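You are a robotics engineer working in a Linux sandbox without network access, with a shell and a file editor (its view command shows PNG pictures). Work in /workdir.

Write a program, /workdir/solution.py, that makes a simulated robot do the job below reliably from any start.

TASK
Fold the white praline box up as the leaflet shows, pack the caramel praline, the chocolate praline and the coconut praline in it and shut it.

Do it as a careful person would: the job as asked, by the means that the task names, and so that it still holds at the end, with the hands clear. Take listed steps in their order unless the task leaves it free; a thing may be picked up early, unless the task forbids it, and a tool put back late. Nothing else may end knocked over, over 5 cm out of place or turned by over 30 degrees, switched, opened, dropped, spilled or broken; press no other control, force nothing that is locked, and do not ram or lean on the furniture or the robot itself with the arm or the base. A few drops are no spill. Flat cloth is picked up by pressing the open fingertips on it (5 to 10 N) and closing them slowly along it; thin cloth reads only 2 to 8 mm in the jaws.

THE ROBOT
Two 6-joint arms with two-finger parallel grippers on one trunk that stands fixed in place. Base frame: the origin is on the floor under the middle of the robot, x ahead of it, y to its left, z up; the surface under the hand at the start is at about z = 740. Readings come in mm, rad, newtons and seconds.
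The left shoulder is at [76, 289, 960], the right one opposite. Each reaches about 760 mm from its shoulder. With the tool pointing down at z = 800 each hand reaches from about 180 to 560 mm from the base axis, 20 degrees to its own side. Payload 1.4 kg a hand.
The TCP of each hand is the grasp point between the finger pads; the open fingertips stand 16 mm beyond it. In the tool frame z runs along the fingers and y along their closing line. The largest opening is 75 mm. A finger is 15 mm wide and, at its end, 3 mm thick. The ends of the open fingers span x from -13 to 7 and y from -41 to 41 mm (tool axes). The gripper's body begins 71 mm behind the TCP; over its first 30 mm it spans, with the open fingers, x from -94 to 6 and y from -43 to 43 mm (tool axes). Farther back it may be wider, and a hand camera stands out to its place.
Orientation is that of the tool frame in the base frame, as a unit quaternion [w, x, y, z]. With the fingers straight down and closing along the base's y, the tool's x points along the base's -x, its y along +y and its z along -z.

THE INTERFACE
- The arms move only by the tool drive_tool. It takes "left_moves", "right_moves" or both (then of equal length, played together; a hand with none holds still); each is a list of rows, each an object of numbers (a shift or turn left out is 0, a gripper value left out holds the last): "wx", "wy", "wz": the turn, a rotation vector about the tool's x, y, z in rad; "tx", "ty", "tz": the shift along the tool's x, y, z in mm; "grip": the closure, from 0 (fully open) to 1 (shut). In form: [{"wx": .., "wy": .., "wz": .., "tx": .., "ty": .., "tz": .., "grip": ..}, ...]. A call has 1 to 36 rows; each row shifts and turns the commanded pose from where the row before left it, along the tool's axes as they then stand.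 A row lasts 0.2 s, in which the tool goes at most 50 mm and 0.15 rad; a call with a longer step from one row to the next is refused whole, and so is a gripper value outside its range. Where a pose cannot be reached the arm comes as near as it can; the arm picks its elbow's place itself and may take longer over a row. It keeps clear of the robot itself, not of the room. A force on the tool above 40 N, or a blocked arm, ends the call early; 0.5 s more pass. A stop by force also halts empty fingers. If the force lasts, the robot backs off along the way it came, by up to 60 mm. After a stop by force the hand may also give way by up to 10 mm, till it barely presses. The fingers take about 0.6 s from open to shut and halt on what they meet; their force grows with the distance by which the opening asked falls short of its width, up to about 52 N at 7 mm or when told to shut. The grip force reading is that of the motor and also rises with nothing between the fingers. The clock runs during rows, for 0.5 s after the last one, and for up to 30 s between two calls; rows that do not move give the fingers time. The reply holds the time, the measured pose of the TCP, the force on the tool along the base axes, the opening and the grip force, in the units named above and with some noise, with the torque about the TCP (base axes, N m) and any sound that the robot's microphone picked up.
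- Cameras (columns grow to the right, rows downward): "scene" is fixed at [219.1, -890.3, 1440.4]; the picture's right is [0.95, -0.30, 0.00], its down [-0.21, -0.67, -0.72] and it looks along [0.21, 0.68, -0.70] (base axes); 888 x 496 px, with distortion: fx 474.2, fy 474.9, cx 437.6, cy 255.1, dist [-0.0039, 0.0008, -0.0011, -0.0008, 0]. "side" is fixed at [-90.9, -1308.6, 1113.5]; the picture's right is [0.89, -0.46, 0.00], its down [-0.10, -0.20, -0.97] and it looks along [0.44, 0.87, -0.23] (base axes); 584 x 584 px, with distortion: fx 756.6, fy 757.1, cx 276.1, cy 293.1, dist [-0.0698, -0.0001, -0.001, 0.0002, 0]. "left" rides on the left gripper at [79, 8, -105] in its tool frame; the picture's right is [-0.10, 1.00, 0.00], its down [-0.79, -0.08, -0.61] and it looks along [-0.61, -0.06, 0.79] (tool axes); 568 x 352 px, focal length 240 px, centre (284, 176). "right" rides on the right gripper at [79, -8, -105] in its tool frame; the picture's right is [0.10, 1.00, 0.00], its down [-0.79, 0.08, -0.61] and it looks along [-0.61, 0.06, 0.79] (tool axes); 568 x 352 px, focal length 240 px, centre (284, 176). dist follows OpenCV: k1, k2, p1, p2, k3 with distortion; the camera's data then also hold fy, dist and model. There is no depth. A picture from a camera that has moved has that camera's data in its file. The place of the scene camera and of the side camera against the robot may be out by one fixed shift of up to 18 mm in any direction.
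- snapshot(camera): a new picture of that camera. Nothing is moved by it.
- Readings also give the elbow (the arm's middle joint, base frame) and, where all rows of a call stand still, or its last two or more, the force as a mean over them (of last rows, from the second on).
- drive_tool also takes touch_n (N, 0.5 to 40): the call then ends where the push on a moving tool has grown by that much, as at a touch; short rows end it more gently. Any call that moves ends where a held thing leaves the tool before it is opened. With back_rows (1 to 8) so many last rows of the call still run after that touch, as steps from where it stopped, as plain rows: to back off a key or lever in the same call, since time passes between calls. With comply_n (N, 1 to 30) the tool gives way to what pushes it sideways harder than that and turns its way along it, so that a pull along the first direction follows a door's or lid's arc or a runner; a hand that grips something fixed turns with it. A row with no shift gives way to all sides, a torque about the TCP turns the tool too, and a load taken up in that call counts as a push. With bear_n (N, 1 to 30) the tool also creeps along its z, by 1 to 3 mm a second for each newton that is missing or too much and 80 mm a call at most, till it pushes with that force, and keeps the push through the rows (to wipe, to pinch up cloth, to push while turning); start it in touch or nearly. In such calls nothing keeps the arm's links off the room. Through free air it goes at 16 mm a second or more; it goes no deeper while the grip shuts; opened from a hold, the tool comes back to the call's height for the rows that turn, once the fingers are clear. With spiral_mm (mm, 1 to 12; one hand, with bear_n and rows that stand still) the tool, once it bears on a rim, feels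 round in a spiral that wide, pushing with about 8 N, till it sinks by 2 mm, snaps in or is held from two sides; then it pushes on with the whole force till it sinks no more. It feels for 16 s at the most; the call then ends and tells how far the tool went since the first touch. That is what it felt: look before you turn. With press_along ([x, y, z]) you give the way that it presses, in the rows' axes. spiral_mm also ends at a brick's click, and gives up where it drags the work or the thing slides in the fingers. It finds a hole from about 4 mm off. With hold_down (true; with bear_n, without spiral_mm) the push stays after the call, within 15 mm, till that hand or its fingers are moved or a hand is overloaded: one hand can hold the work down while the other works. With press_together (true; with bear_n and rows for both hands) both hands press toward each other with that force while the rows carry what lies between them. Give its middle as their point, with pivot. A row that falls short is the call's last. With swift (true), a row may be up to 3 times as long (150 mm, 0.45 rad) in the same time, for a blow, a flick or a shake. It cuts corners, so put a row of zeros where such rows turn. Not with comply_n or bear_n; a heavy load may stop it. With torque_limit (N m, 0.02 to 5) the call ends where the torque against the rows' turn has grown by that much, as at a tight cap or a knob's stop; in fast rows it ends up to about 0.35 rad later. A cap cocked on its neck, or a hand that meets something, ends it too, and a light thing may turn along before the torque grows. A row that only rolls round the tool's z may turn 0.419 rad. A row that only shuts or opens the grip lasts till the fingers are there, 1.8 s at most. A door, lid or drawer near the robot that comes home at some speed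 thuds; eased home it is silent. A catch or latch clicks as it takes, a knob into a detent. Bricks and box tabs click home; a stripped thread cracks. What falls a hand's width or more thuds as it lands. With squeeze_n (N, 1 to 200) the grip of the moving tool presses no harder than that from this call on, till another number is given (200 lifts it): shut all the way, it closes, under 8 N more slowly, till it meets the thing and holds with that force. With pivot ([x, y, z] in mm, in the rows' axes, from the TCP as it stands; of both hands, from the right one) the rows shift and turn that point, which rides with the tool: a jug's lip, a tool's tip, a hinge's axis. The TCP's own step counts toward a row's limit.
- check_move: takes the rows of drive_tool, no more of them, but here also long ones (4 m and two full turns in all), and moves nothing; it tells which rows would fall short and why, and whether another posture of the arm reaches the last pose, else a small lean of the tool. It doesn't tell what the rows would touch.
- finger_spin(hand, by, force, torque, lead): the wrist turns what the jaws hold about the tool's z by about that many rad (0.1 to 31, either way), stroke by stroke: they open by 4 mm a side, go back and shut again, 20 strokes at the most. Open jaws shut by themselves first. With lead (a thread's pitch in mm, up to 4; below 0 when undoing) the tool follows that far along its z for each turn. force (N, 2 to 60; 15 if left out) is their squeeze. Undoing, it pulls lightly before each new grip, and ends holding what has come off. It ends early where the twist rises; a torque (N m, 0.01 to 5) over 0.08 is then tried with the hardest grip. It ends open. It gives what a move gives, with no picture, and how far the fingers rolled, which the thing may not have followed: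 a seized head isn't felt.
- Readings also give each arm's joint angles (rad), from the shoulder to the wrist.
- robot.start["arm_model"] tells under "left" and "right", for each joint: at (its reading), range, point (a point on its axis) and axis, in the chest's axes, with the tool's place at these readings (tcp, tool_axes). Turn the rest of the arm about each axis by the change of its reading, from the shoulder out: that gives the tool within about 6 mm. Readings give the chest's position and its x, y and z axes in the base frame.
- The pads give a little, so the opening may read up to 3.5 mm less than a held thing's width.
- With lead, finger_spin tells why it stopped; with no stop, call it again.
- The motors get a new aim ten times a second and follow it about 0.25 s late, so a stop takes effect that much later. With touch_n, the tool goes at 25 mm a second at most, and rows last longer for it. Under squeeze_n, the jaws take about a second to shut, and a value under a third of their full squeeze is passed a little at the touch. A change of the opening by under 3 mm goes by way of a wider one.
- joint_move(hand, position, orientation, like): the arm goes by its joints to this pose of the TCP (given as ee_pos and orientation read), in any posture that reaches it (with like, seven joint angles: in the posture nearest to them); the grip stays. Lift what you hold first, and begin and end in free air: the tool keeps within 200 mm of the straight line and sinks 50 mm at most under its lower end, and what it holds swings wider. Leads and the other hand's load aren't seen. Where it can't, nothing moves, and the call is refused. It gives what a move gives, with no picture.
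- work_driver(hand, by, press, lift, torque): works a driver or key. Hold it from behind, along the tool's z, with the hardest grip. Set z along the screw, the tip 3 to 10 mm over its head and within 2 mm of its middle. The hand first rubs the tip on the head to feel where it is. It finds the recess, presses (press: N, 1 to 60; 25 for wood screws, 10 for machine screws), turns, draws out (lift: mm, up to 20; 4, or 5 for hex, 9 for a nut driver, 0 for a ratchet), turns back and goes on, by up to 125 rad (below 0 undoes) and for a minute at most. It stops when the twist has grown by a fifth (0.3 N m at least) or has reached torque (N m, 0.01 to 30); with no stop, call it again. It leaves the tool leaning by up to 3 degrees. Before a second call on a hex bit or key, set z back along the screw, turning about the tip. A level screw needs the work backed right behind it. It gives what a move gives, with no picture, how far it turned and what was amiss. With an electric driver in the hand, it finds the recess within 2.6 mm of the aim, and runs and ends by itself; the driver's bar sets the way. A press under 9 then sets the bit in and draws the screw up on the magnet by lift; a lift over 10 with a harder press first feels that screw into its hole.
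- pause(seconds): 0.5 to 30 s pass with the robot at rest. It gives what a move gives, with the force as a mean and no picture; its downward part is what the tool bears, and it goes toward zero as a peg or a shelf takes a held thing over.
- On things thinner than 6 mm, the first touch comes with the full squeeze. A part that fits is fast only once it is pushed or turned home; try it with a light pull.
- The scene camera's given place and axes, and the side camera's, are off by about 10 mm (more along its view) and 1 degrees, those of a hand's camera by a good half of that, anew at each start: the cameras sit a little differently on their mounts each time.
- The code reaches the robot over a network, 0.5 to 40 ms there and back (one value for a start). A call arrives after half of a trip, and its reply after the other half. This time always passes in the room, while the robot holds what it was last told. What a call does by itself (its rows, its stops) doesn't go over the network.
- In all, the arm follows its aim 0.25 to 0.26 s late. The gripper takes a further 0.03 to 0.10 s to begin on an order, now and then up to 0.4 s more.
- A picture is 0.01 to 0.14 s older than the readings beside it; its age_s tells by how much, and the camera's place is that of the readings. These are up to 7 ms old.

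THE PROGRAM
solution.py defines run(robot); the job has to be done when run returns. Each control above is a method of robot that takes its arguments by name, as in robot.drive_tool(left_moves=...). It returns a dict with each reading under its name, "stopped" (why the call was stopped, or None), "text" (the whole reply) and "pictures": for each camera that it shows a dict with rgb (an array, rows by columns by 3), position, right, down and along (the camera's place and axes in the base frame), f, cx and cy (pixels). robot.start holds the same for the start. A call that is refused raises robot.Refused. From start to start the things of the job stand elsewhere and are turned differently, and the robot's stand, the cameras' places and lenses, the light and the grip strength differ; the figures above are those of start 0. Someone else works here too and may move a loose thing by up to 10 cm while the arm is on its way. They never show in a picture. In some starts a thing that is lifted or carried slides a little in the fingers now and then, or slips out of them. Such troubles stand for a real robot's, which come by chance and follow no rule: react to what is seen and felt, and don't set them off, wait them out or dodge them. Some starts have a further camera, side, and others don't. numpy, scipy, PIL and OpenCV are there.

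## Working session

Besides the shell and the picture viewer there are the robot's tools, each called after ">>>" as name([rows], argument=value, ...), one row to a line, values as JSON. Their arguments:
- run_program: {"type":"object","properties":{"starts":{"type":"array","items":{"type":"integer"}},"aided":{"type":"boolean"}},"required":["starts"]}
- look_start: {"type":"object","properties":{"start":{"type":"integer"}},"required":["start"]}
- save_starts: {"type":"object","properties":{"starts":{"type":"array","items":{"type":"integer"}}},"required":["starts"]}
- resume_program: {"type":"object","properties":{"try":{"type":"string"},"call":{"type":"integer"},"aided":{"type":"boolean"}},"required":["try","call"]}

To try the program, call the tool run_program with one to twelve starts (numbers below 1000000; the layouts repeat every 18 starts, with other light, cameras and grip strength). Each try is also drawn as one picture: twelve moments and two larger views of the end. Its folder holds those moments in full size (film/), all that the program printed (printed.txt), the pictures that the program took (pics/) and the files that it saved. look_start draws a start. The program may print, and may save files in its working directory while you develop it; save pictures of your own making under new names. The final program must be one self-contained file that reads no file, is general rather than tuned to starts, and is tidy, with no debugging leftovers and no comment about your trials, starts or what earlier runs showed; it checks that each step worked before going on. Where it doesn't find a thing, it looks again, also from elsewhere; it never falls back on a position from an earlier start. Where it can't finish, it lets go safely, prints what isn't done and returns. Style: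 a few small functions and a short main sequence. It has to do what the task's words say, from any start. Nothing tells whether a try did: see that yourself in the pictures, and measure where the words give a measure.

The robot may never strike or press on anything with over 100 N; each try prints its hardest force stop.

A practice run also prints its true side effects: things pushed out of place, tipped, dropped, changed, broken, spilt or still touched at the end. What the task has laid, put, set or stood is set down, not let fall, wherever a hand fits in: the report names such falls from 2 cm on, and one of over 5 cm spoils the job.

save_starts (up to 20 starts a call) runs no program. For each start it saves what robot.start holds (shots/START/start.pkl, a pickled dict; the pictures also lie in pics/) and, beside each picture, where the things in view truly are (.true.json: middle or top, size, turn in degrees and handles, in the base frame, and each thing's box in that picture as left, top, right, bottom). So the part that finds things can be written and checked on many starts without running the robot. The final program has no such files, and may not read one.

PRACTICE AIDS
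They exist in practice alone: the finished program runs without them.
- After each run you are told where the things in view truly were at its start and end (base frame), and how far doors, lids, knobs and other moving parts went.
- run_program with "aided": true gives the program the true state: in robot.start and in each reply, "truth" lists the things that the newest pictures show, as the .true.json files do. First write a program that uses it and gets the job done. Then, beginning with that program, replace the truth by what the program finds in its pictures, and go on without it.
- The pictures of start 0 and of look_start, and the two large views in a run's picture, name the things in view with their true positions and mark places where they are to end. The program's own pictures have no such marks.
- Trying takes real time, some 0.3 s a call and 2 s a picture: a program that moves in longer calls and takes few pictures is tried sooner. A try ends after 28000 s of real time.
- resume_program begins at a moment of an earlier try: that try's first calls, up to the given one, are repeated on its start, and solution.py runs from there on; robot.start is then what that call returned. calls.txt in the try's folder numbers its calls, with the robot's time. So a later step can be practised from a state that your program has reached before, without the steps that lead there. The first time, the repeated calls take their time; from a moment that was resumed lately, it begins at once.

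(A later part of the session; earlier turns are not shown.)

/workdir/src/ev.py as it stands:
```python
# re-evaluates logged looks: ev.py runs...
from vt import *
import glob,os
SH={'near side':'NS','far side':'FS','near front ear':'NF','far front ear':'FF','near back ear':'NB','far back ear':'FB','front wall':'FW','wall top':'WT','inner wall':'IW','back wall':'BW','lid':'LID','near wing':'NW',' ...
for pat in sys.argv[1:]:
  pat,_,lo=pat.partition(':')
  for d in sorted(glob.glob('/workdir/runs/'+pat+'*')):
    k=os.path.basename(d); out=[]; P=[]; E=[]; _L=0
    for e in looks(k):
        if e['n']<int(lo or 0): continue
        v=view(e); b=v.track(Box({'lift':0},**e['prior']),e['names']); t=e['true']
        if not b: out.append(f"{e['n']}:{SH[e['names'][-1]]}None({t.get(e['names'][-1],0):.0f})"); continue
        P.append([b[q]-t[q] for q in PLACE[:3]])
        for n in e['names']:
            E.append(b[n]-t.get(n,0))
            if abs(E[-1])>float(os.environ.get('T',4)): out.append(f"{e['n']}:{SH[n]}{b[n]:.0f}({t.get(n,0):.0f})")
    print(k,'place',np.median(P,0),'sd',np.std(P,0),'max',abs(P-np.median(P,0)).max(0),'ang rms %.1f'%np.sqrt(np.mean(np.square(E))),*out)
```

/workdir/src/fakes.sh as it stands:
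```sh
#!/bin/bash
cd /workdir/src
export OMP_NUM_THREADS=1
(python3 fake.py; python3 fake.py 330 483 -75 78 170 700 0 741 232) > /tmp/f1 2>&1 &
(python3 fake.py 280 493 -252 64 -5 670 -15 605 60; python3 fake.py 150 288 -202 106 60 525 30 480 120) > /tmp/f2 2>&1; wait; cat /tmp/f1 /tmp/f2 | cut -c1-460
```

```bash
cd /workdir; cat src/p4_task.py
```

```text
# ---------------------------------------------------------------- folding

class Section:
    """The upright plane across a crease in which a hand works, its jaws closing across the crease.

    x runs outward from the crease and z up from it; roll leans the hand inward.
    """

    def __init__(self, hinge, outer, lean=0):
        self.hinge, self.outer = hinge, outer
        self.axes = turn(x=lean) @ turn(z=90 * outer) @ DOWN

    def at(self, x, z, roll, gap=None, down=0, inward=0):
        return Step(self.hinge @ pose([x, 0, z], turn(y=-roll) @ self.axes), gap, self.hinge[:3, :3] @ [-inward, 0, -down])

    def place(self, arm, finger=0):
        return carry(inv(self.hinge) @ arm.now(), [0, finger * arm.opening() / 2, 0])[[0, 2]]

    def roll_limit(self, arm, rolls):
        reached = rolls[0]
        for roll in rolls[1:]:
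            if not arm.reaches(self.at(*((32, 45) if roll < 10 else (-20 * sin(roll), 15)), roll).pose, 0.04):
                break
            reached = roll
        return reached


Stance = namedtuple("Stance", "merit section least_roll most_roll")


def stance_for(arm, hinge):
    """The way to stand over a crease that leaves the hand the most roll, outward and inward."""
    stances = []
    for lean, along, outer in product((0, -10, 10), (0, -25, 25, -50, 50), (-1, 1)):
        section, awkward = Section(hinge @ pose([0, along, 0]), outer, lean), abs(along) / 20 + abs(lean) / 2
        if all(stance.merit < -awkward for stance in stances):
            least, most = section.roll_limit(arm, range(8, -17, -4)), section.roll_limit(arm, range(18, 49, 3))
            stances.append(Stance(min(most - 45, most / 2 - 24) - 3 * max(least + 12, 0) - awkward, section, least, most))
    return max(stances, key=lambda stance: stance.merit)


def prise(arm, section, width, angle, top):
    """Pins the card at a flat flap's crease, squeezes the flap's edge and rolls it up off the table."""
    inner, width = -section.outer, width * cos(angle + 4)
    arm.approach(section.at(width / 2 - 3, 18 + angle, -3).pose, width + 20, 75)
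    arm.move([section.at(-13, 0.5, -3), section.at(-13, 0.5, -3, down=10), section.at(-4, 0.5, -4, width + 4, 10),
              section.at(-4, 0.5, -4, down=21)], 22, finger=inner)
    arm.shut(16, inner)
    arm.move([section.at(1, 1.5, roll, None, min(21, 26 - roll / 4), -min(roll / 8, 4.5)) for roll in (20, top)], spin=15, finger=inner)
    arm.move([section.at(1, 1.5, top - 8, arm.gap + 4, 2), section.at(1, 10, top - 14),
              section.at(-2, 24, top - 22, width + 14), section.at(-2, 60, 5)], 70, finger=inner)


def take_flap(arm, section, width, angle, least_roll):
    """Slips one finger under a raised flap and shuts, which stands it up between the pads.

    Gives the hand's roll and how far the fingertips are from the crease.
    """
    roll = max(least_roll, angle - 90)
    across, along = np.array([cos(roll), sin(roll)]), np.array([-sin(roll), cos(roll)])
    flap = np.array([cos(angle), sin(angle)])
    for radius in range(14, int(width)):
        inner = radius * flap + [0, 2]
        gap = (width * flap - inner) @ across
        if (inner + gap * across)[1] > 0.5:
            break
    middle, depth = inner + gap / 2 * across, (width * flap - inner) @ along
    arm.approach(section.at(*middle + (depth + 12) * along, roll).pose, gap + 16, 75)
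    arm.move([section.at(*middle, roll)], 50)
    arm.move([section.at(*middle, roll, gap, 2), section.at(*(width - depth) * along, roll, 0, 6)], 25)
    if not 1 < arm.shut() < 12:
        raise Failed("the flap is not between the fingers")
    return roll, np.clip(section.place(arm)[1] / cos(roll), 10, width - 5)


def bend_flap(arm, section, radius, roll):
    """Leans a held flap inward and lets it go."""
    arm.move([section.at(-radius * sin(angle), radius * cos(angle), angle, down=9) for angle in np.linspace(0, roll, 4)])
    arm.wait(4)
    arm.move([section.at(0, radius, 0, down=3), section.at(0, radius, 0, 60)])
    arm.withdraw(75)


def press_over(arm, section, width, angle, fold):
    """Pins the card inside an upright flap with one finger and presses the flap over with the other."""
    def pressing(fold, radius):
        x, z = radius * cos(fold) - pin, radius * sin(fold)
        roll = np.degrees(np.arctan2(z, x))
        return section.at(pin, 2, roll, np.hypot(x, z), min(7.2 / sin(roll), 19))

    pin, inner = max(-1.14 * width, width * cos(angle) - 70), -section.outer
    top = next((roll for roll in range(36, 24, -3) if arm.reaches(section.at(pin + 18, 8, roll + 4).pose)), 24)
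    arm.approach(section.at(pin + 43, 55, 0).pose, 75, 75)
    arm.move([section.at(pin + 5, 36, 0), section.at(pin, 12, 0)], 50, finger=inner)
    arm.settle()
    arm.move([section.at(pin, 2, 0), section.at(pin, 2, 2, down=14)], 30, finger=inner)
    steps = [pressing(*place) for place in zip(np.linspace(90 + top, fold, 4), np.linspace(1, 0.94, 4) * -pin * sin(top))]
    arm.move(steps, 10, 12, inner)
    arm.wait(6)
    arm.move([section.at(pin, 2, 25, 50, 12), section.at(pin, 2, 10, 72, 6), section.at(pin, 2, 10)], 15, finger=inner)
    arm.move([section.at(-15, 70, 3)])


@contextmanager
def recovering(arm):
    """Lets go and draws back if the enclosed moves fail, so that they can be tried again."""
    try:
        yield
    except Failed as trouble:
        print("Trying again:", trouble)
        let_go(arm)


def let_go(arm, height=90):
    """Opens the jaws a little and lifts the hand; by the joints if a straight lift is stopped."""
    try:
        arm.move([Step(arm.aim, min(arm.opening() + 14, 75))])
        arm.withdraw(height)
    except Failed:
        arm.travel(arm.leaning(pose(max(TABLE + height - arm.aim[2, 3], 30) * UP) @ arm.aim, 0.15))


def angles_below(cell, name, least, tries):
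    """Yields a crease's angle for as long as it is seen to be too small."""
    while (angle := cell.look(cell.right, name)[name]) < least:
        if (tries := tries - 1) < 0:
            raise Failed(f"the {name} stays at {angle:.0f} degrees")
        yield max(angle, 0)


def fold_flap(cell, name, wanted, place=None):
    """Folds a flap that lies on the table far over, so that it springs back to the wanted angle."""
    arm, width, over = cell.right, PANELS[name].width, (wanted + 3) / 0.6
    if place:
        shift_box(cell, place)
    for angle in angles_below(cell, name, wanted - 5, 14):
        if place and not lies_at(cell.box, place, 35):
            shift_box(cell, place)
            continue
        _, section, least, most = stance_for(arm, cell.box.hinge(name))
        with recovering(arm):
            if angle < 23:
                prise(arm, section, width, angle, min(most, 42))
            elif angle < 64:
                bend_flap(arm, section, take_flap(arm, section, width, angle, least)[1], min(over - 90, most))
                cell.box[name], over = min(wanted, 78), over + 4 * (wanted < 64)
            else:
                press_over(arm, section, width, angle, np.clip(over, 150, 172))
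                cell.box[name], over = wanted, over + 4


def lies_at(box, goal, within):
    return np.hypot(box["x"] - goal["x"], box["y"] - goal["y"]) < within and abs(box["heading"] - goal["heading"]) < within / 3.5


def shift_box(cell, goal):
    """Slides the box over the table by a raised side. A side that springs back pushes the box off the fingers."""
    arm, box = cell.right, cell.box
    for tried in range(6):
        side = "near side" if box["near side"] > 20 and (box["far side"] < 20 or box["x"] > 465) else "far side"
        if lies_at(box, goal, 12) and not tried or lies_at(cell.look(arm, side), goal, 11 + 2 * tried):
            return
        _, section, least, _ = stance_for(arm, box.hinge(side))
        with recovering(arm):
            _, radius = take_flap(arm, section, PANELS[side].width, box[side], least)
            held, beyond = (section.at(out, radius + 1, 0).pose for out in (0, 25 * cos(np.clip(box[side], 46, 90))))
            arm.move([Step(held), Step(arm.leaning(goal.frame() @ inv(box.frame()) @ beyond, 0.01))], 80, 20)
            arm.move([Step(arm.aim, 44)], 60)
            box.update({key: goal[key] for key in PLACE})
            arm.withdraw(85)
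    raise Failed("the box does not slide")


def hold_down(arm, point, heading, lean, newtons):
    """Presses on the card with both fingertips, the hand leaning toward the heading."""
    spots = [pose(point, turn(z=heading) @ turn(y=lean) @ turn(z=flip) @ DOWN) for flip in (0, 180)]
    spot = max(spots, key=lambda spot: arm.solve(spot)[1])
    arm.approach(pose(15 * UP) @ spot, 36, 90)
    arm.move([Step(spot), Step(spot, force=newtons * (spot[:3, 2] - 2 * UP) / 3)], 50)


def release(arm, height=90):
    arm.move([Step(arm.aim)])
    arm.withdraw(height)


def twist_ear(arm, box, name, folded):
    """Takes an ear from above and twists it round its upright crease."""
    panel = PANELS[name]
    end, side = np.sign(panel.hinge)
    corner = box.frame() @ pose([*panel.hinge, 29], turn(z=panel.heading))
    axes = turn(y=-22) @ turn(z=180) @ DOWN if side > 0 else DOWN

    def holding(angle):
        return corner @ pose(axes=turn(z=-end * side * angle)) @ pose([40, 0, 0], axes)

    first = next((angle for angle in range(int(box[name]), folded, 3) if arm.reaches(holding(angle), 0.08)), 90)
    start = pose(carry(box.frame(name) @ CREASES[name], [40, 28 * end * side, 0]), holding(first)[:3, :3])
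    arm.approach(pose(34 * UP) @ start, 36, 75)
    arm.move([Step(start), Step(holding(first), 3)], 60)
    if not 1 < arm.shut() < 7:
        raise Failed(f"the {name} is not between the fingers")
    arm.move([Step(holding(angle)) for angle in np.linspace(first, folded, 10)], spin=38)
    arm.wait(5)
    arm.move([Step(holding(angle)) for angle in np.linspace(folded, 90, 4)], spin=38)
    arm.move([Step(arm.aim, 30)])
    arm.withdraw(85)


def fold_sides(cell):
    """A flap is prised up with its crease on the table, so the box is shifted to suit each."""
    fold_flap(cell, max(("far side", "near side"), key=lambda side: stance_for(cell.right, cell.box.hinge(side)).merit), 28)
    place = cell.free_place(WORK_X - 5, WORK_Y, 70)
    shift_box(cell, place)
    cell.right.park()
    cell.calibrate(cell.left, [(cell.box["x"] + x, cell.box["y"] + y, *rest) for x, y, *rest in LEFT_STANDS])
    cell.left.park()
    ck("calibrated")
    fold_flap(cell, "far side", 81, place)
    ck("far side")
    fold_flap(cell, "near side", 81, cell.free_place(np.clip(cell.edge + 110, WORK_X, 440), WORK_Y))


def fold_ears(cell):
    """The left hand holds the blank down while the right turns the ears in."""
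    shift_box(cell, cell.free_place(np.clip(cell.edge + 85, WORK_X, 420), WORK_Y))
    cell.right.park()
    for side, sign in (("far", 1), ("near", -1)):
        hold_down(cell.left, carry(cell.box.frame(), [188, 66 * sign, CARD]), cell.box["heading"] + 5 + 25 * sign, 35, 11)
        for name in (f"{side} front ear", f"{side} back ear"):
            for _ in angles_below(cell, name, 68, 4):
                with recovering(cell.right):
                    twist_ear(cell.right, cell.box, name, 150)
                    cell.box[name] = 87
        release(cell.left)
    cell.left.park()


# the three creases' angles, the fingertip's radius, the hand's roll, its force down and inward
CREASE_TOP = [(70, 0, 30, 11, -22, 0, 2), (90, 5, 35, 11, -22, 2, 4), (90, 35, 42, 11, -22, 9, 6),
              (90, 65, 45, 11, -22, 12, 4), (90, 92, 48, 11, -20, 14, 4)]
ROLL_DOWN = [(90, 55, 33, 14, -25, 0, 3), (90, 55, 33, 41, -30, 0, 3), (90, 80, 36, 41, -25, 3, 1),
             (90, 85, 53, 41, -8, 2, 1), (90, 85, 65, 41, 6, 1, 0), (90, 76, 90, 41, 4, 0, -2), (90, 64, 116, 41, 0, 0, -2)]


def on_inner_wall(wall, top, inner, radius, off=0):
    """Where a fingertip touches the inner wall's outer face, in the front wall's section."""
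    face = wall + top + inner
    return sum(length * np.array([cos(angle), sin(angle)]) for length, angle in (
        (50.2, wall), (6.6, wall + top), (radius, face), (off + np.interp(face, (90, 200), (4, 1.5)), face - 90)))


def front_section(arm, box):
    for lean in range(0, 41, 4):
        section = Section(box.hinge("front wall") @ pose([0, 45, 0]), 1, -lean)
        if all(arm.reaches(section.at(*place).pose) for place in ((-30, 95, -22), (-30, 18, 8), (-10, 10, 12))):
            break
    return section


def raise_front(arm, section, box):
    """Lifts the inner wall's edge with the fingertips, and the front wall with it."""
    edge = on_inner_wall(box["front wall"], box["wall top"], box["inner wall"], 47, -4)
    arm.approach(section.at(*edge + [15, 10], -22).pose, 0, 115)
    arm.move([section.at(edge[0] + off, max(edge[1] - 9, 1), -22) for off in (15, 1)], 40)
    arm.move([section.at(*on_inner_wall(wall, 8, inner, 38), -22, None, down, inward) for wall, inner, down, inward in (
        (8, 34, -0.5, 1), (25, 40, -0.5, 1.5), (45, 40, 0, 2), (65, 40, 0, 2), (90, 40, 1, 3))], 40)
    arm.wait(3)
    arm.move([section.at(*on_inner_wall(wall, 0, 25, 38), -22) for wall in (70, 40)] + [section.at(75, 120, -22)], 80)
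    box.update({"front wall": 48, "inner wall": 23})


def follow(arm, section, stroke, least_gap):
    """One finger follows the inner wall while the other stays behind the front wall."""
    steps = []
    for *place, roll, down, inward in stroke:
        x, z = on_inner_wall(*place)
        gap = (1.5 - x) / cos(roll) if roll < 0 else (1.5 - x) * cos(roll) + (50 - z) * sin(roll)
        steps.append(section.at(x, z, roll, max(gap, least_gap), down, inward))
    for step in steps:
        arm.move([step], 25, finger=-1)


def roll_over(arm, section, box):
    """Rolls the inner wall down over the ears. Pushing close to its crease first folds the wall top too."""
    if box["wall top"] + box["inner wall"] < 65:
        start = on_inner_wall(box["front wall"], box["wall top"], box["inner wall"], 11, 15)
        arm.approach(section.at(*start + [20, 10], -22).pose, 26, 115)
        arm.move([section.at(*start, -22)], finger=-1)
        follow(arm, section, CREASE_TOP, 19)
        arm.wait(2)
        follow(arm, section, ROLL_DOWN, 0)
    else:
        arm.approach(section.at(35, 60, -30).pose, 55, 115)
        arm.move([section.at(55, 25, -30), section.at(25, 36, -30), section.at(2, 42, -30, inward=3)], 40, finger=1)
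        follow(arm, section, ROLL_DOWN[2:], 0)
    box.update({"wall top": 52, "inner wall": 62})


def pinch_home(arm, section):
    """Pinches the double wall and rocks it, pressing down, till both tabs click into their slots."""
    arm.shut(30)
    x, z = section.place(arm, -1)
    for roll, newtons in ((0, 14), (4, 14), (7, 14), (10, 18), (3, 22), (-6, 22), (10, 22)):
        arm.move([section.at(x, z - 2, roll, None, newtons)], finger=-1)
        if arm.clicks >= 2:
            break
    arm.move([section.at(x, z - 2, 5, None, 4)], finger=-1)
    arm.move([Step(arm.aim, 40)])
    arm.withdraw(90)


def fold_front(cell):
    """The right hand holds the base down while the left folds the front wall up and locks its inner wall."""
    left, right, box = cell.left, cell.right, cell.box
    for angle in angles_below(cell, "inner wall", 13, 5):
        with recovering(right):
            prise(right, Section(box.hinge("inner wall") @ pose([0, 30, 0]), 1), PANELS["inner wall"].width, angle, 36)
    shift_box(cell, cell.free_place(np.clip(cell.edge + 80, WORK_X, 420), BOTH_HANDS_Y, 30))
    ck("inner wall lifted")
    hold_down(right, carry(box.frame(), [-50, 12, CARD]), box["heading"] + 180, 33, 16)
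    left.clicks = 0
    for _ in range(7):
        section = front_section(left, cell.look(left, "front wall", "inner wall", height=150))
        with recovering(left):
            if box["front wall"] < 28:
                raise_front(left, section, box)
            else:
                roll_over(left, section, box)
                pinch_home(left, section)
        if left.clicks:
            break
    release(right)
    left.park()
    if not left.clicks:
        raise Failed("the inner wall's tabs do not click home")
    box.update(dict.fromkeys(("front wall", "wall top", "inner wall", "near side", "far side", "near front ear", "far front ear"), 90))
    ck("clicked")
    hold_down(right, carry(cell.look(right, "front wall").frame(), [96, 0, 53]), box["heading"], 0, 30)
    right.wait(3)
    release(right)
    if cell.look(right, "front wall")["front wall"] < 80:
        raise Failed("the front wall has sprung open")


def fold_lid_flaps(cell):
    """The tuck flap is left short of square, so that it will press on the front wall and hold the lid."""
    fold_flap(cell, "far wing", 95, cell.free_place(WORK_X, BOTH_HANDS_Y, 50))
    ck("far wing")
    fold_flap(cell, "near wing", 95, cell.free_place(np.clip(cell.edge + 105, WORK_X, 440), BOTH_HANDS_Y))
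    ck("near wing")
    fold_flap(cell, "tuck flap", 55)
    shift_box(cell, cell.free_place(np.clip(cell.edge + 80, WORK_X, 420), BOTH_HANDS_Y, 30))


# ---------------------------------------------------------------- packing

SPOTS = {"caramel": (-33, 36), "chocolate": (40, -36), "coconut": (42, 38)}
CARRY_HEIGHT = TABLE + 75


def grip_pose(arm, point, least_lean, others):
    """A pose for a praline at this point, and its lean. The jaws stay level and clear of the other pralines."""
    out = point - arm.points[0]
    for lean in range(least_lean, 60, 3):
        grips = [pose(point, turn(z=np.degrees(np.arctan2(out[1], out[0])) + swing) @ turn(y=-lean) @ turn(z=180) @ DOWN)
                 for swing in (0, 15, -15, 30, -30, 45, -45)]
        grips = [grip for grip in grips if arm.reaches(grip, 0.03) and arm.reaches(drawn_back(grip), 0.03)]
        if grips:
            return max(grips, key=lambda grip: min([55] + [norm(carry(grip, [0, y, 0]) - other)
                                                          for y in (-40, 40) for other in others])), lean
    raise Failed(f"the {arm.name} hand cannot reach {point.round()}")


def drawn_back(grip):
    rise = CARRY_HEIGHT - grip[2, 3]
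    return pose([*-0.6 * rise * grip[:2, 2], rise]) @ grip


def check_held(arm, name):
    if not 38 < arm.opening() < 60:
        raise Failed(f"the {name} praline is not in the fingers")


def transfer(cell, name, target):
    """Picks a praline up and sets it down at the target. A steeply leaning hand sees too little for a last look."""
    arm, point = cell.left, cell.pralines[name]
    others = [other for key, other in cell.pralines.items() if key != name]
    in_box = abs(carry(inv(cell.box.frame()), point)[:2]).max() < 95
    low = np.r_[point[:2], target[2] if in_box else point[2] - 3.5]
    grip, lean = grip_pose(arm, low, grip_pose(arm, target, 0, others)[1], others)
    place, _ = grip_pose(arm, target, min(lean, 24), others)
    arm.travel(drawn_back(grip), 75)
    if lean < 28 and norm(arm.view().pralines().get(name, point) - point) > 12:
        raise Failed(f"the {name} praline has been moved")
    arm.move([Step(pose(20 * UP) @ grip), Step(grip), Step(grip, 60)], 70)
    arm.shut(12)
    for steps, speed in (([pose(20 * UP) @ grip, drawn_back(grip)], 70), ([drawn_back(place)], 150), ([pose(20 * UP) @ place, place], 60)):
        check_held(arm, name)
        arm.move([Step(step) for step in steps], speed)
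    arm.move([Step(place, force=-2 * UP)])
    arm.move([Step(place, 66), Step(pose(20 * UP) @ place), Step(drawn_back(place))], 70)
    cell.pralines[name] = target
    arm.withdraw(120)


def pack(cell):
    cell.right.park()
    for name, spot in SPOTS.items():
        target, tries = carry(cell.look(cell.left, "front wall", height=170).frame(), [*spot, CARD + 4]), 6
        while norm((cell.find(name) - target)[:2]) > 25:
            if (tries := tries - 1) < 0:
                raise Failed(f"the {name} praline is not in the box")
            with recovering(cell.left):
                transfer(cell, name, target)


# ---------------------------------------------------------------- shutting

# the lid's angle, the fingertip's radius on it and the hand's roll
PUSH_OVER = [(10, 160, -25), (20, 145, -25), (30, 130, -28), (40, 115, -31), (50, 105, -34), (60, 100, -37), (68, 100, -40)]


def on_lid(wall, lid, radius, off=0):
    """A point by the lid's outer face, in the back wall's section."""
    return sum(length * np.array([cos(angle), sin(angle)])
               for length, angle in ((50, wall), (radius, wall + lid), (off, wall + lid - 90)))


def back_up(arm, box):
    """Sets the fingertips against the front wall, so that the box cannot slide away."""
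    front = Section(box.hinge("front wall"), 1)
    arm.approach(front.at(22, 34, -40).pose, 0, 110)
    arm.move([front.at(5, 28, -40)], 40)


def lift_lid(arm, box):
    """Raises the lid by its tuck flap, so that it stays off the table."""
    def holding(angle):
        short = np.interp(angle, (0, 30), (0, 28))
        return section.at(*on_lid(angle, 0, 192.5 + radius * sin(short), -radius * cos(short)), angle - short)

    section, flap = Section(box.hinge("back wall"), -1, 24), Box(box, **{"back wall": 0, "lid": 0}).hinge("tuck flap")
    flap[:3, 3] = box.hinge("tuck flap")[:3, 3]
    flap[2, 3] = max(flap[2, 3], TABLE + 3.5)
    radius = take_flap(arm, Section(flap, -1, 24), PANELS["tuck flap"].width, box["tuck flap"], -12)[1] + 2
    angles = [angle for angle in range(0, 85, 4) if angle < 60 or arm.reaches(holding(angle).pose)]
    arm.move([holding(angle) for angle in angles])
    arm.wait(4)
    arm.move([holding(angle) for angle in angles[::-1] if angle >= 32])
    arm.move([Step(arm.aim, 60), Step(arm.leaning(arm.aim @ pose([0, 0, -45])))])


def swing_lid(arm, box):
    """Pushes the raised lid over from behind till its wings are between the sides."""
    section, wall, lid = Section(box.hinge("back wall"), -1, 14), box["back wall"], box["lid"]
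    if wall + lid < 80:
        corner = on_lid(wall, lid, 194)
        arm.travel(arm.leaning(section.at(*corner + [50, 80], -10).pose), 0)
        arm.move([section.at(*corner + [35, -25], -25)])
        arm.move([section.at(*on_lid(angle, lid, 194) + [-6, -25], -25) for angle in np.linspace(wall, 88 - lid, 8)], 80)
    else:
        arm.travel(arm.leaning(section.at(*on_lid(wall, lid, 130, 60), -30).pose), 0)
    arm.move([section.at(*on_lid(90, angle, radius, 3), roll) for angle, radius, roll in PUSH_OVER
              if angle >= min(wall + lid - 90, 68)], 70)


def tuck_in(left, right, box):
    """One left finger holds the lid down while the other folds the tuck flap in behind the front wall."""
    front, back = Section(box.hinge("front wall"), 1), Section(box.hinge("back wall"), -1, 14)

    def touches(rise, tuck=90):
        corner = np.array([-205 + 192.5 * cos(rise), 50 + 192.5 * sin(rise)])
        return [corner + length * np.array([cos(angle), sin(angle)]) + 2 * np.array([-sin(angle), cos(angle)])
                for length, angle in ((-17, rise), (28, rise - tuck))]

    def fork(rise, tuck, push=0):
        on_top, on_flap = touches(rise, tuck)
        x, z = on_flap - on_top
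        return front.at(*on_top, np.degrees(np.arctan2(z, x)), np.hypot(x, z), 0, push)

    free = np.clip(box["tuck flap"], 45, 70)
    left.move([front.at(50, 40, -40), front.at(50, 120, -30), Step(left.leaning(front.at(-15, 160, -21).pose), 42)])
    left.move([fork(17, free)], 50, finger=-1)
    right.move([back.at(-85, 120, -40), back.at(25, 85, -35), back.at(18, 36, -30)])
    right.move([back.at(4, 36, -30, inward=1.5)], 30)
    left.move([fork(17, tuck, push) for tuck, push in zip(np.linspace(free, 104, 4), (2, 3, 4, 4))], 20, 15, -1)
    left.move([fork(9, 100, 4)], 25, 15, -1)
    ck("tucked")
    left.move([front.at(*touches(8)[0], -25), front.at(*touches(4)[0], -20, down=1)], 25, finger=-1)
    left.move([front.at(-30, 85, -22), front.at(-40, 75, -22, 0)], 60)
    left.move([front.at(-40, 52, -22, down=2), front.at(-40, 49, -22, down=7)], 25)
    left.wait(6)
    left.move([front.at(-40, 52, -22), front.at(-30, 90, -25)], 60)
    right.move([back.at(30, 45, -30), back.at(50, 110, -20)])


def shut_lid(cell):
    left, right, box = cell.left, cell.right, cell.box
    for _ in range(6):
        left.park()
        cell.look(right, "back wall", "lid", height=270)
        raised = box["back wall"] + box["lid"]
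        if raised > 174:
            return
        with recovering(left), recovering(right):
            back_up(left, box)
            if raised < 16:
                lift_lid(right, cell.look(right, "tuck flap"))
                ck("lid lifted")
            else:
                swing_lid(right, box)
                tuck_in(left, right, box)
                box.update({"back wall": 90, "lid": 90})
        let_go(left, 120)
    raise Failed("the lid does not stay shut")


STEPS = {"find the blank": Cell.survey, "fold the sides up": fold_sides, "turn the ears in": fold_ears,
         "fold and lock the front wall": fold_front, "fold the lid's wings and tuck flap": fold_lid_flaps,
         "pack the pralines": pack, "shut the lid": shut_lid}
```

```bash
cd /workdir; cat src/dev.py src/main.py mk.py fakes.sh; cat vt.py ev.py; ls
```

```text
# ---------------------------------------------------------------- DEV
import pickle, base64, sys, traceback, time
STATE=None
SHORT={'near side':'NS','far side':'FS','near front ear':'NF','far front ear':'FF','near back ear':'NB','far back ear':'FB','front wall':'FW','wall top':'WT','inner wall':'IW','back wall':'BW','lid':'LID','near wing':'NW','far wing':'FG','tuck flap':'TF'}
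def tname(n): return n.replace('white praline box ','').replace('right','near').replace('left','far').replace('lid wing','wing').replace('lid flap','tuck flap')
OUT=[]; LOG=[]; TRUE={}; THINGS={}; CK={}; CELL=[]; OLD=[v+'0' for v in SHORT.values()]
def say(*a): OUT.append(' '.join(map(str,a)))
def f3(v): return ','.join(str(round(float(x))) for x in v)
def changes():
    now=['%.0f,%.0f'%(TRUE.get('x',0),TRUE.get('y',0)),'h%.0f'%TRUE.get('heading',0),'t%.0f'%TRUE.get('tilt',0)]+[f"{v}{round(TRUE[k])}" for k,v in SHORT.items() if k in TRUE]+[n[:3]+f3(THINGS[n+' praline']['centre'])+'t%.0f'%THINGS[n+' praline'].get('tilt',0) for n in('coconut','chocolate','caramel') if n+' praline' in THINGS]
    s=' '.join(x for x in now if x not in OLD); OLD[:]=now; return s
def note(r):
    for t in r.get('truth',[]):
        n=tname(t['name']); THINGS[n]=t
        if n in SHORT: TRUE[n]=t['now']
        if n=='white praline box':
            h=(t['yaw']-90)%360; TRUE.update(x=t['centre'][0]-1.5*cos(h),y=t['centre'][1]-1.5*sin(h),heading=h,tilt=t['tilt'])
class Spy:
    def __init__(s,robot): s.r=robot; s.start=robot.start; s.Refused=robot.Refused; s.n=0
    def __getattr__(s,name):
        def call(**k):
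            st=[f for f in traceback.extract_stack() if f.name not in('call','drive','move','run','main','<module>','<lambda>') and 'solution' in f.filename]
            tag='/'.join(f.name[:9] for f in st[-2:] if f.name not in('travel',) or 1)
            s.n+=1
            try: r=getattr(s.r,name)(**k)
            except s.r.Refused as e: say(s.n,tag,'REFUSED',str(e)[:200]); raise
            note(r); e=dict(n=s.n,name=name,tag=tag,r={a:b for a,b in r.items() if a not in('text','truth')},true=dict(TRUE),fresh=[tname(t['name']) for t in r.get('truth',[])]); LOG.append(e)
            h=k.get('hand') or ('left' if 'left_moves' in k else 'right' if 'right_moves' in k else None)
            ex=[l for l in r.get('text','').split('\n') if l and not l.startswith(('left_','right_','chest','clock','left joints','right joints','stops so'))] if name!='snapshot' else []
            if h and CELL:
                a=getattr(CELL[0],h); a.reply=r; B=turn(z=90); now=a.now(); e['cmd']=a.command; e['h']=h
                say(s.n,tag,h[0],*(('e',f3(B.T@(now[:3,3]-a.aim[:3,3])),'F',f3(B.T@r[h+'_force'])) if name=='drive_tool' else ()),'g%.0f'%a.opening()+('/%.0f'%r[h+'_gripper_force'] if a.squeeze else ''),'|',changes(),*ex)
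            else:
                c=changes()
                if c or ex: say(s.n,name[:5],k.get('seconds',''),'|',c,*ex)
            return r
        return call
def dump(cell): return pickle.dumps(dict(arms={h:{k:v for k,v in getattr(cell,h).__dict__.items() if k not in('robot','reply')} for h in('left','right')},box=dict(cell.box or {}),cell={k:(np.uint8(np.clip(v,0,255)) if k=='room' and v is not None else v) for k,v in cell.__dict__.items() if k not in('left','right','box')},TRUE=TRUE,THINGS=THINGS,n=cell.left.robot.n))
def ck(name=''):
    c=CELL[0]; n=c.left.robot.n; CK[n]=dump(c); say('== ck',n,name,'t=%.0f'%max(c.left.reply['clock'],c.right.reply['clock']),'cpu %.0f'%time.process_time())
_track,_cal,_pral,_free=View.track,SeeingArm.calibrate,View.pralines,Cell.free_place
def track(v,box,names):
    t=time.process_time(); b=_track(v,box,names); LOG[-1].update(prior=dict(box),names=names,camera=v.camera,fit=b and dict(b))
    say(LOG[-1]['n'],'LOOK',*([f"{SHORT[n]}{b[n]:.0f}"+(f"({TRUE.get(n,0):.0f}{'' if n in LOG[-1]['fresh'] else '?'})" if TRUE else '') for n in names]+['at',f3([b[k]-TRUE.get(k,0) for k in PLACE]),'sh%.2f'%v.share(b,WHOLE_RIM)] if b else [names,'NONE']),'%.0fs'%(time.process_time()-t)); return b
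def calibrate(a,blank,known,views):
    b=_cal(a,blank,known,views); say('CAL',a.name,bool(b),np.round(a.flaws*FLAWS,1).tolist(),b and [round(float(v.share(b,WHOLE_RIM)),2) for v in views]); return b
def pralines(v):
    p=_pral(v); LOG[-1].update(camera=v.camera); say(LOG[-1]['n'],'PRAL',*[n[:3]+' '+f3(c) for n,c in p.items()]); return p
def free_place(c,*a):
    b=_free(c,*a); say('FREE',f3(a),'edge',c.edge,'->',f3([b['x'],b['y']])); return b
View.track,SeeingArm.calibrate,View.pralines,Cell.free_place=track,calibrate,pralines,free_place
_bend=bend_flap
def bend_flap(a,s,radius,roll): say('BEND',round(radius),round(roll)); _bend(a,s,radius,roll)
def print(*a): say('PRINT',*a)
def run(robot):
    spy=Spy(robot)
    try:
        if STATE:
            S=pickle.loads(base64.b64decode(STATE)); cell=Cell.__new__(Cell); cell.box=Box(S['box']); cell.__dict__.update(S['cell']); cell.room=np.float32(cell.room); TRUE.update(S['TRUE']); THINGS.update(S['THINGS']); spy.n=S['n']
            first=robot.start if 'clock' in robot.start else spy.pause(seconds=0.5)
            for h in('left','right'):
                a=SeeingArm.__new__(SeeingArm); a.__dict__.update(S['arms'][h],robot=spy,reply=first); setattr(cell,h,a)
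        else: cell=Cell(spy)
        note(robot.start); changes(); LOG.append(dict(n=spy.n,name='start',tag='',r=robot.start,true=dict(TRUE))); CELL.append(cell); main(cell)
    except Exception: say('EXC',traceback.format_exc().split('\n')[-2],[f"{f.name}:{f.lineno}" for f in traceback.extract_tb(sys.exc_info()[2])])
    finally:
        if CELL: ck('end')
        pickle.dump(LOG,open('log.pkl','wb')); pickle.dump(CK,open('ck.pkl','wb')); open('out.txt','w').write('\n'.join(OUT)+'\n')
def main(cell):
    for k,(n,f) in enumerate(STEPS.items()):
        if FIRST<=k<=LAST: f(cell); ck(f'stage {k} done')
    if LAST>6: cell.right.park(); cell.right.wait(5); cell.left.robot.snapshot(camera='scene')
dev
pics
runs
shots
solution.py
src
src_aided
start0
viewcat: mk.py: No such file or directory
cat: fakes.sh: No such file or directory
cat: vt.py: No such file or directory
cat: ev.py: No such file or directory
```

```bash
cd /workdir/src; cat mk.py fakes.sh; cat vt.py ev.py o.py ed.py seg.sh; ls ../runs | tail -30; ls ../runs/068*0; du -sh ../runs
```

```text
#!/usr/bin/env python3
import sys,pickle,base64,os,glob
os.chdir('/workdir/src')
def rundir(k):
    ds=sorted(glob.glob('/workdir/runs/*'),key=lambda d:(int(os.path.basename(d).split('_')[0]),d))
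    return [d for d in ds if d.endswith(k)][0] if '_' in k else ds[int(k)] if int(k)<0 else [d for d in ds if int(os.path.basename(d).split('_')[0])==int(k)][0]
def source(): return ''.join(open(f).read() for f in('p1_arm.py','p2_box.py',os.environ.get('V',open('vis.txt').read().strip()),'p4_task.py','dev.py','main.py'))
if __name__=='__main__':
    src=source()+'\nFIRST,LAST=%s,%s\n'%(os.environ.get('A',0),os.environ.get('B',99))
    if len(sys.argv)>2: src+='\nSTATE=%r\n'%base64.b64encode(pickle.load(open(rundir(sys.argv[1])+'/ck.pkl','rb'))[int(sys.argv[2])])
    open('../solution.py','w').write(src)
#!/bin/bash
cd /workdir/src
export OMP_NUM_THREADS=1
(python3 fake.py; python3 fake.py 330 483 -75 78 170 700 0 741 232) > /tmp/f1 2>&1 &
(python3 fake.py 280 493 -252 64 -5 670 -15 605 60; python3 fake.py 150 288 -202 106 60 525 30 480 120) > /tmp/f2 2>&1; wait; cat /tmp/f1 /tmp/f2 | cut -c1-460
import pickle,numpy as np,cv2,time,sys
G={}; exec(''.join(open('/workdir/src/'+f).read() for f in('p1_arm.py','p2_box.py','p3_see.py')),G); globals().update(G)
np.set_printoptions(precision=1,suppress=True,linewidth=170)
def flat(x=400,y=-170,h=90): return Box(dict.fromkeys(CREASES,0.),x=x,y=y,heading=h)
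def campose(p): return pose(p['position'],rotation(rotvec(np.array([p['right'],p['down'],p['along']]).T)))
def draw(v,box,txt='',s=1):
    im=cv2.resize(np.clip(v.image[...,::-1]*200,0,255).astype(np.uint8),None,fx=s,fy=s,interpolation=cv2.INTER_CUBIC if s>1 else cv2.INTER_AREA); A=hanging_from(PANELS)
    e=v.expected(box,A); f=set(v.match(box,A,2)[0].index)
    for i,p in zip(e.index,e.pixels): cv2.circle(im,tuple(int(k) for k in(p+.5)*s),1,(0,200,0) if i in f else (255,0,255),-1)
    cv2.putText(im,txt,(4,im.shape[0]-6),0,.45,(0,255,255),1); return im
def mont(ims,cols):
    while len(ims)%cols: ims.append(ims[0]*0)
    cv2.imwrite('/workdir/view/a.png',np.vstack([np.hstack(ims[k:k+cols]) for k in range(0,len(ims),cols)]))
def load63(s):
    st,out=pickle.load(open(f'/workdir/runs/063_start{s}/log.pkl','rb'))
    class R: start=st
    A={h:SeeingArm(R,h) for h in('left','right')}
    V={h:[View(o['p'],o['q'],A[h].true_pose(o['q'])@A[h].mount) for o in out if o['h']==h] for h in A}
    T={t['name']:t for o in out for t in o['truth']}
    return A,V,T
from mk import rundir
_L={}
def log(k):
    if k not in _L: _L[k]=pickle.load(open(rundir(k)+'/log.pkl','rb'))
    return _L[k]
def looks(k): return [e for e in log(k) if 'prior' in e]
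def view(e): return View(next(iter(e['r']['pictures'].values())),None,e['camera'])
def at(k,n): return next(e for e in log(k) if e['n']==n)
def truebox(e): return Box(e['fit'] or e['prior'],**{n:a for n,a in e['true'].items() if n in CREASES})
def calviews(k,h,first=0,count=None):
    L=log(k)
    class R: start=L[0]['r']
    a=SeeingArm(R,h); V=[]; q0=a.joints(); prev=q0; box=None; seen=None
    for i,e in enumerate(L[1:],1):
        if e.get('fit'): seen=e['fit']
        if e['name']=='joint_move' and e.get('h')==h: q=np.array(e['r'][h+'_joint angles'])[JOINTS]; slack=PLAY*np.tanh((q-prev)/0.03)
        if h+'_joint angles' in e['r']: prev=np.array(e['r'][h+'_joint angles'])[JOINTS]
        if e['name']=='snapshot' and 'camera' not in e and h in e['r']['pictures']:
            V.append(View(e['r']['pictures'][h],prev-slack,a.true_pose(prev-slack)@a.mount)); box=box or seen
    return a,V[first:first+(count or (7 if h=='left' else 10))],box and Box(box)
if __name__=='__main__':
    ims=[]
    for a in sys.argv[3:]:
        k,n,*m=a.split(':'); e=at(k,int(n)); v=view(e); s=float(sys.argv[2]); m=m[0] if m else 'f'
        b=truebox(e) if m=='t' else Box(e.get('fit') or e['prior']) if m=='f' else flat(5000)
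        ims.append(draw(v,b,a,s)[:int(352*s*float(__import__('os').environ.get('H',1)))])
    mont(ims,int(sys.argv[1]))
# re-evaluates logged looks: ev.py runs...
from vt import *
import glob,os
SH={'near side':'NS','far side':'FS','near front ear':'NF','far front ear':'FF','near back ear':'NB','far back ear':'FB','front wall':'FW','wall top':'WT','inner wall':'IW','back wall':'BW','lid':'LID','near wing':'NW','far wing':'FG','tuck flap':'TF'}
for pat in sys.argv[1:]:
  pat,_,lo=pat.partition(':')
  for d in sorted(glob.glob('/workdir/runs/'+pat+'*')):
    k=os.path.basename(d); out=[]; P=[]; E=[]; _L=0
    for e in looks(k):
        if e['n']<int(lo or 0): continue
        v=view(e); b=v.track(Box({'lift':0},**e['prior']),e['names']); t=e['true']
        if not b: out.append(f"{e['n']}:{SH[e['names'][-1]]}None({t.get(e['names'][-1],0):.0f})"); continue
        P.append([b[q]-t[q] for q in PLACE[:3]])
        for n in e['names']:
            E.append(b[n]-t.get(n,0))
            if abs(E[-1])>float(os.environ.get('T',4)): out.append(f"{e['n']}:{SH[n]}{b[n]:.0f}({t.get(n,0):.0f})")
    print(k,'place',np.median(P,0),'sd',np.std(P,0),'max',abs(P-np.median(P,0)).max(0),'ang rms %.1f'%np.sqrt(np.mean(np.square(E))),*out)
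#!/usr/bin/env python3
# o.py [n runs] [from ck name]
import sys,glob,re,os
ds=sorted(glob.glob('/workdir/runs/*'),key=lambda d:(int(os.path.basename(d).split('_')[0]),d))[-int(sys.argv[1]) if len(sys.argv)>1 else -4:]
for d in ds:
    L=open(d+'/out.txt').read().split('\n'); out=[]
    if len(sys.argv)>2:
        i=[k for k,l in enumerate(L) if l.startswith('== ck') and sys.argv[2] in l]; L=L[i[0]:] if i else L
    for l in L:
        if ' LOOK ' in l:
            l=re.sub(r' at [-0-9,]+| \ds$| sh(0\.[89].|1\.00)| LOOK','',l)
            l=re.sub(r'(-?\d+)\((-?\d+)\)',lambda m:m[1] if abs(int(m[1])-int(m[2]))<4 else m[0],l); out.append(l.replace(' ',':',1))
        elif l.startswith('== ck'): out.append('['+re.sub(r'== ck | cpu \d+| done','',l)+']')
        elif l.startswith('CAL'): out+=[] if 'True' in l else [l[:16]]
        elif l.startswith('FREE'): out.append('>'+l.split('-> ')[1])
        elif l.startswith('BEND'): out.append('B'+l.split()[2])
        elif re.search('PRAL|PRINT|EXC',l): out.append('<'+re.sub(r"PRINT Trying again: |; the commanded.*|\(the readings.*|<run_path>.|'run:\d+', 'main:\d+', |stopped in | \((left|right) hand\)",'',l)+'>')
    print(os.path.basename(d),*out)
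os.system('date')
def sub(f,a,b,n=1):
    s=open('/workdir/src/'+f).read(); assert s.count(a)>=1,(f,a); assert n!=1 or s.count(a)==1,(f,a,s.count(a)); open('/workdir/src/'+f,'w').write(s.replace(a,b))
def cut(f,a,b,new):
    s=open('/workdir/src/'+f).read(); i=s.index(a); j=s.index(b,i+1); open('/workdir/src/'+f,'w').write(s[:i]+new+s[j:])
#!/bin/bash
# seg.sh run from to
awk -v a=$2 -v b=$3 '$1+0>=a && $1+0<=b' /workdir/runs/*$1/out.txt | sed -E '/transfer/!s/ (coc|cho|car)[-0-9,]+t[0-9]+//g; s/^([0-9]+) [a-z_]+\//\1 /' | grep -v -E 'travel [lr] g[0-9]* \| *$|^[0-9]+ (pause|snaps) [0-9.]* \| *$'
062_start4
062_start5
062_start6
062_start7
062_start8
062_start9
063_start0
063_start2
063_start4
063_start6
064_start0
064_start2
064_start4
064_start6
065_start0
065_start2
065_start4
065_start6
066_start0
066_start2
066_start4
066_start6
067_start0
067_start2
067_start4
067_start6
068_start0
068_start2
068_start4
068_start6
calls.txt
ck.pkl
film
film.png
log.pkl
out.txt
pics
printed.txt
solution.py
1.6G	../runs
```

```bash
cd /workdir/src; ./o.py 4; H=0.8 python3 vt.py 3 1 068_start0:258:n 068_start2:250:n 068_start4:258:n 068_start6:169:n 068_start4:176:n 068_start0:189:n; cat fake.py | head -70
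```

```text
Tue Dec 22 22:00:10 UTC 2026
068_start0 [31 stage 0 t=25] 34:NS-1 44:NS14 54:NS25 >395,-225 57:NS24 69:NS42 [92 calibrated t=116] 95:FS1 105:FS2 115:FS1 125:FS5 135:FS21 145:FS33 B48 158:FS79 [158 far side t=260] >400,-225 161:FS79 173:FS79 176:NS40 B45 189:NS-35(78) 199:NS78 [199 stage 1 t=329] >400,-225 206:FF-1 sh0.39 220:FF87 223:FB-1 237:FB84 245:NF-1 sh0.79 258:NF-0(87) <the near front ear is not between the fingers> 268:NF2(87) sh0.79 <the near front ear is not between the fingers> 278:NF1(87) <the near front ear is not between the fingers> 288:NF-0(87) sh0.72 <EXC Failed: the near front ear stays at -0 degrees ['fold_ears:952', 'angles_below:848']> [288 end t=469]
068_start2 [31 stage 0 t=25] 34:FS-2 44:FS3 54:FS21 64:FS35 >380,-200 67:FS35 79:FS46 [102 calibrated t=137] 105:FS45 B48 118:FS81 [118 far side t=162] >400,-200 121:FS81 133:FS81 136:NS1 146:NS19 156:NS30 B48 169:NS-39(80) <the right arm: out of reach> 178:NS77 [178 stage 1 t=263] >400,-200 181:FS80 193:FS81 200:FF-1 sh0.27 213:FF87 216:FB-1 229:FB86 237:NF-1 250:NF-1(87) sh0.76 <the near front ear is not between the fingers> 260:NF1(87) <the near front ear is not between the fingers> 270:NF1(87) <the near front ear is not between the fingers> 280:NF1(87) sh0.79 <EXC Failed: the near front ear stays at 1 degrees ['fold_ears:952', 'angles_below:848']> [280 end t=414]
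068_start4 [31 stage 0 t=24] 34:NS-0 44:NS16 54:NS25 >395,-200 57:NS26 69:NS47 [92 calibrated t=114] 95:FS2 105:FS20 115:FS32 B48 128:FS79 [128 far side t=181] >430,-200 131:FS79 143:FS79 146:NS45 B42 159:NS-27(77) 169:NS77 [169 stage 1 t=249] >405,-200 176:FF-1 sh0.27 189:FF88 192:FB-1 205:FB85 213:NF-1 sh0.66 226:NF7(88) sh0.78 <the near front ear is not between the fingers> 236:NF91 sh0.72 239:NB-6(-0) sh0.74 252:NB88 sh0.79 [255 stage 2 t=399] 258:IW56(0) sh0.68 >400,-130 261:FS75(80) 273:FS79 285:FS81 sh0.77 [285 inner wall lifted t=438] 292:FW6(-0) IW-13(0) 302:FW0 IW-0 312:FW0 IW-1 322:FW0 IW-1 332:FW0 IW-1 342:FW1 IW-1 352:FW0 IW-1 <EXC Failed: the inner wall's tabs do not click home ['fold_front:1057']> [361 end t=592]
068_start6 [31 stage 0 t=24] 34:NS-1 44:NS18 54:NS32 >395,-250 57:NS32 69:NS43 [92 calibrated t=111] 95:FS3 105:FS3 115:FS7 125:FS24 B48 138:FS80 [138 far side t=209] >400,-250 141:FS80 153:FS80 156:NS42 B45 169:NS-32(79) 179:NS102(79) sh0.73 [179 stage 1 t=271] >405,-215 182:FS79 194:FS79 201:FF-1 sh0.24 214:FF87 217:FB-1 230:FB85 238:NF-18(-1) <the near front ear is not between the fingers> 248:NF-30(-1) <the near front ear is not between the fingers> 258:NF-15(-1) sh0.78 <the near front ear is not between the fingers> 268:NF19(-1) <the near front ear is not between the fingers> 278:NF17(-1) <EXC Failed: the near front ear stays at 17 degrees ['fold_ears:952', 'angles_below:848']> [278 end t=408]
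# dry run: perfect arm, scripted truth
import traceback,sys,pickle,os,numpy as np
G={}; exec(compile(open('/workdir/solution.py').read(),'solution.py','exec'),G); globals().update({k:G[k] for k in('pose','rotation','Arm','FINGERTIP','Rotation')})
st=pickle.load(open('/workdir/shots/13/start.pkl','rb'))
from scipy.spatial.distance import cdist
def grid(x,y,z): return [[a,b,c] for a in np.linspace(*x) for b in np.linspace(*y) for c in np.linspace(*z)]
HAND=np.array(grid((-94,6,6),(-55,55,6),(-90,-120,2))+[[-44+36*np.cos(t),36*np.sin(t),z] for t in np.arange(0,6.28,.52) for z in range(-140,-281,-28)]+grid((60,100,3),(-22,22,3),(-105,-150,3))+grid((-45,6,3),(-40,40,3),(-45,-45,1))+grid((0,0,1),(-25,25,3),(0,0,1)))
CL={}
class Fake:
    Refused=RuntimeError
    def __init__(s):
        s.start=st; s.r=dict(st,text='',stopped=None); s.r.pop('pictures'); s.A={h:Arm(s,h) for h in('left','right')}; s.t=0
        if G['STATE']:
            S=pickle.loads(G['base64'].b64decode(G['STATE']))
            for h,a in s.A.items(): s.set(h,S['arms'][h]['command'])
            s.start=dict(s.r)
    def set(s,h,C):
        a=s.A[h]; a.command=C; q,m=a.solve(C,np.array(s.r[h+'_joint angles'])[G['JOINTS']])
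        if m<0: q,m=a.solve(C)
        D=cdist(*[G['carry'](b.command,HAND) for b in s.A.values()]); k=len(G['CK']); i,j=np.unravel_index(D.argmin(),D.shape)
        if G["CELL"] and D.min()<CL.get(k,[90])[0]: CL[k]=(round(D.min()),[f.name for f in traceback.extract_stack() if 'solution' in f.filename][3:5],HAND[i].round().tolist(),HAND[j].round().tolist(),[b.command[:3,3].round().tolist() for b in s.A.values()])
        if m<0: G['say']('CMD out of reach',h,C[:3,3].round(),np.degrees(q).round())
        else: s.r[h+'_joint angles']=list(np.insert(q,2,0))
    def drive_tool(s,**k):
        import traceback; fn=[f.name for f in traceback.extract_stack()]
        for h,a in s.A.items():
            for r in k.get(h+'_moves',[]):
                t=[r.get(a,0) for a in('tx','ty','tz')]; w=[r.get(a,0) for a in('wx','wy','wz')]; assert np.linalg.norm(t)<=50 and np.linalg.norm(w)<=.15
                s.set(h,a.command@np.linalg.inv(FINGERTIP)@pose(t,rotation(w))@FINGERTIP); s.r['clock']+=.2
                if 'grip' in r: s.r[h+'_opening']=max(75*(1-r['grip']),48 if 'prise' in fn or 'transfer' in fn else 3)
        s.r['clock']+=.5; script(); return dict(s.r,text='click click' if 'pinch_home' in fn and loc('pinch_home').get('roll')==-6 else '')
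    def joint_move(s,hand,position,orientation,like):
        s.r[hand+'_joint angles']=like; s.set(hand,pose(position,Rotation.from_quat(np.roll(orientation,-1)).as_matrix())@FINGERTIP); s.r['clock']+=2.5; return dict(s.r)
    def pause(s,seconds): s.r['clock']+=seconds; return dict(s.r)
    def snapshot(s,camera): return dict(pictures=st['pictures'])
# args: edge, x, y, heading, board's near y, leaflet x, left base shift, praline x y
EDGE,X,Y,H,BY,LX,SH,PX,PY=[float(a) for a in sys.argv[1:]]+[250,430,-100,70,150,700,0,420,250][len(sys.argv)-1:]
W=G['Box'](dict.fromkeys(G['CREASES'],0.),x=X,y=Y,heading=H); PR={n:np.array([PX-80*k,PY,757]) for k,n in enumerate(G['SPOTS'])}
if G['STATE']: W.update(pickle.loads(G['base64'].b64decode(G['STATE']))['box'])
def loc(name):
    f=sys._getframe()
    while f:
        if f.f_code.co_name==name: return f.f_locals
        f=f.f_back
def script():
    for n in('shift_box',):
        if loc(n) and not loc('look') and 'held' in loc(n): W[loc(n)['side']]=max(W[loc(n)['side']],52); W.update({k:loc(n)['goal'][k] for k in G['PLACE']})
    n=(loc('fold_flap') or {}).get('name','inner wall')
    if loc('prise'): W[n]=loc('prise')['angle']+16
    if loc('bend_flap'): W[n]=0.6*(90+loc('bend_flap')['roll'])-2
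    if loc('press_over'): W[n]=93
    if loc('twist_ear'): W[loc('twist_ear')['name']]=87
    if loc('raise_front'): W.update({'front wall':49,'inner wall':22})
    if loc('pinch_home'): W.update({'front wall':90,'wall top':90,'inner wall':90})
    if loc('transfer') and 'speed' in loc('transfer'): PR[loc('transfer')['name']]=loc('transfer')['target']
    if loc('lift_lid'): W.update({'back wall':26,'lid':5})
    if loc('tuck_in'): W.update({'back wall':90,'lid':90})
def cal(a,*k):
    if a.name=='left': a.base=pose([SH,0,0])
    return G['Box'](W)
def survey(c):
    c.left.park(); c.calibrate(c.right,G['RIGHT_STANDS']); P=G['PLAN']; c.edge=EDGE; c.room=np.float32(np.maximum(np.minimum(BY-P[...,1],LX-P[...,0]),0))
G['STEPS']['find the blank']=survey; G['View'].track=lambda v,b,n:G['Box'](W); G['SeeingArm'].calibrate=cal; G['View'].pralines=lambda v:dict(PR)
import tempfile; os.chdir(tempfile.mkdtemp(prefix='fake')); G['pickle']=type('P',(),dict(dump=lambda *a:0,dumps=lambda *a:0,loads=pickle.loads)); G['run'](Fake()); os.system('grep -E "BEND|CMD|EXC|PRINT|ck.*end" out.txt | uniq | cut -c1-200 | head -12 | tr "\\n" ";"')
print('clearance',[v for v in CL.values() if v[0]<60])
```

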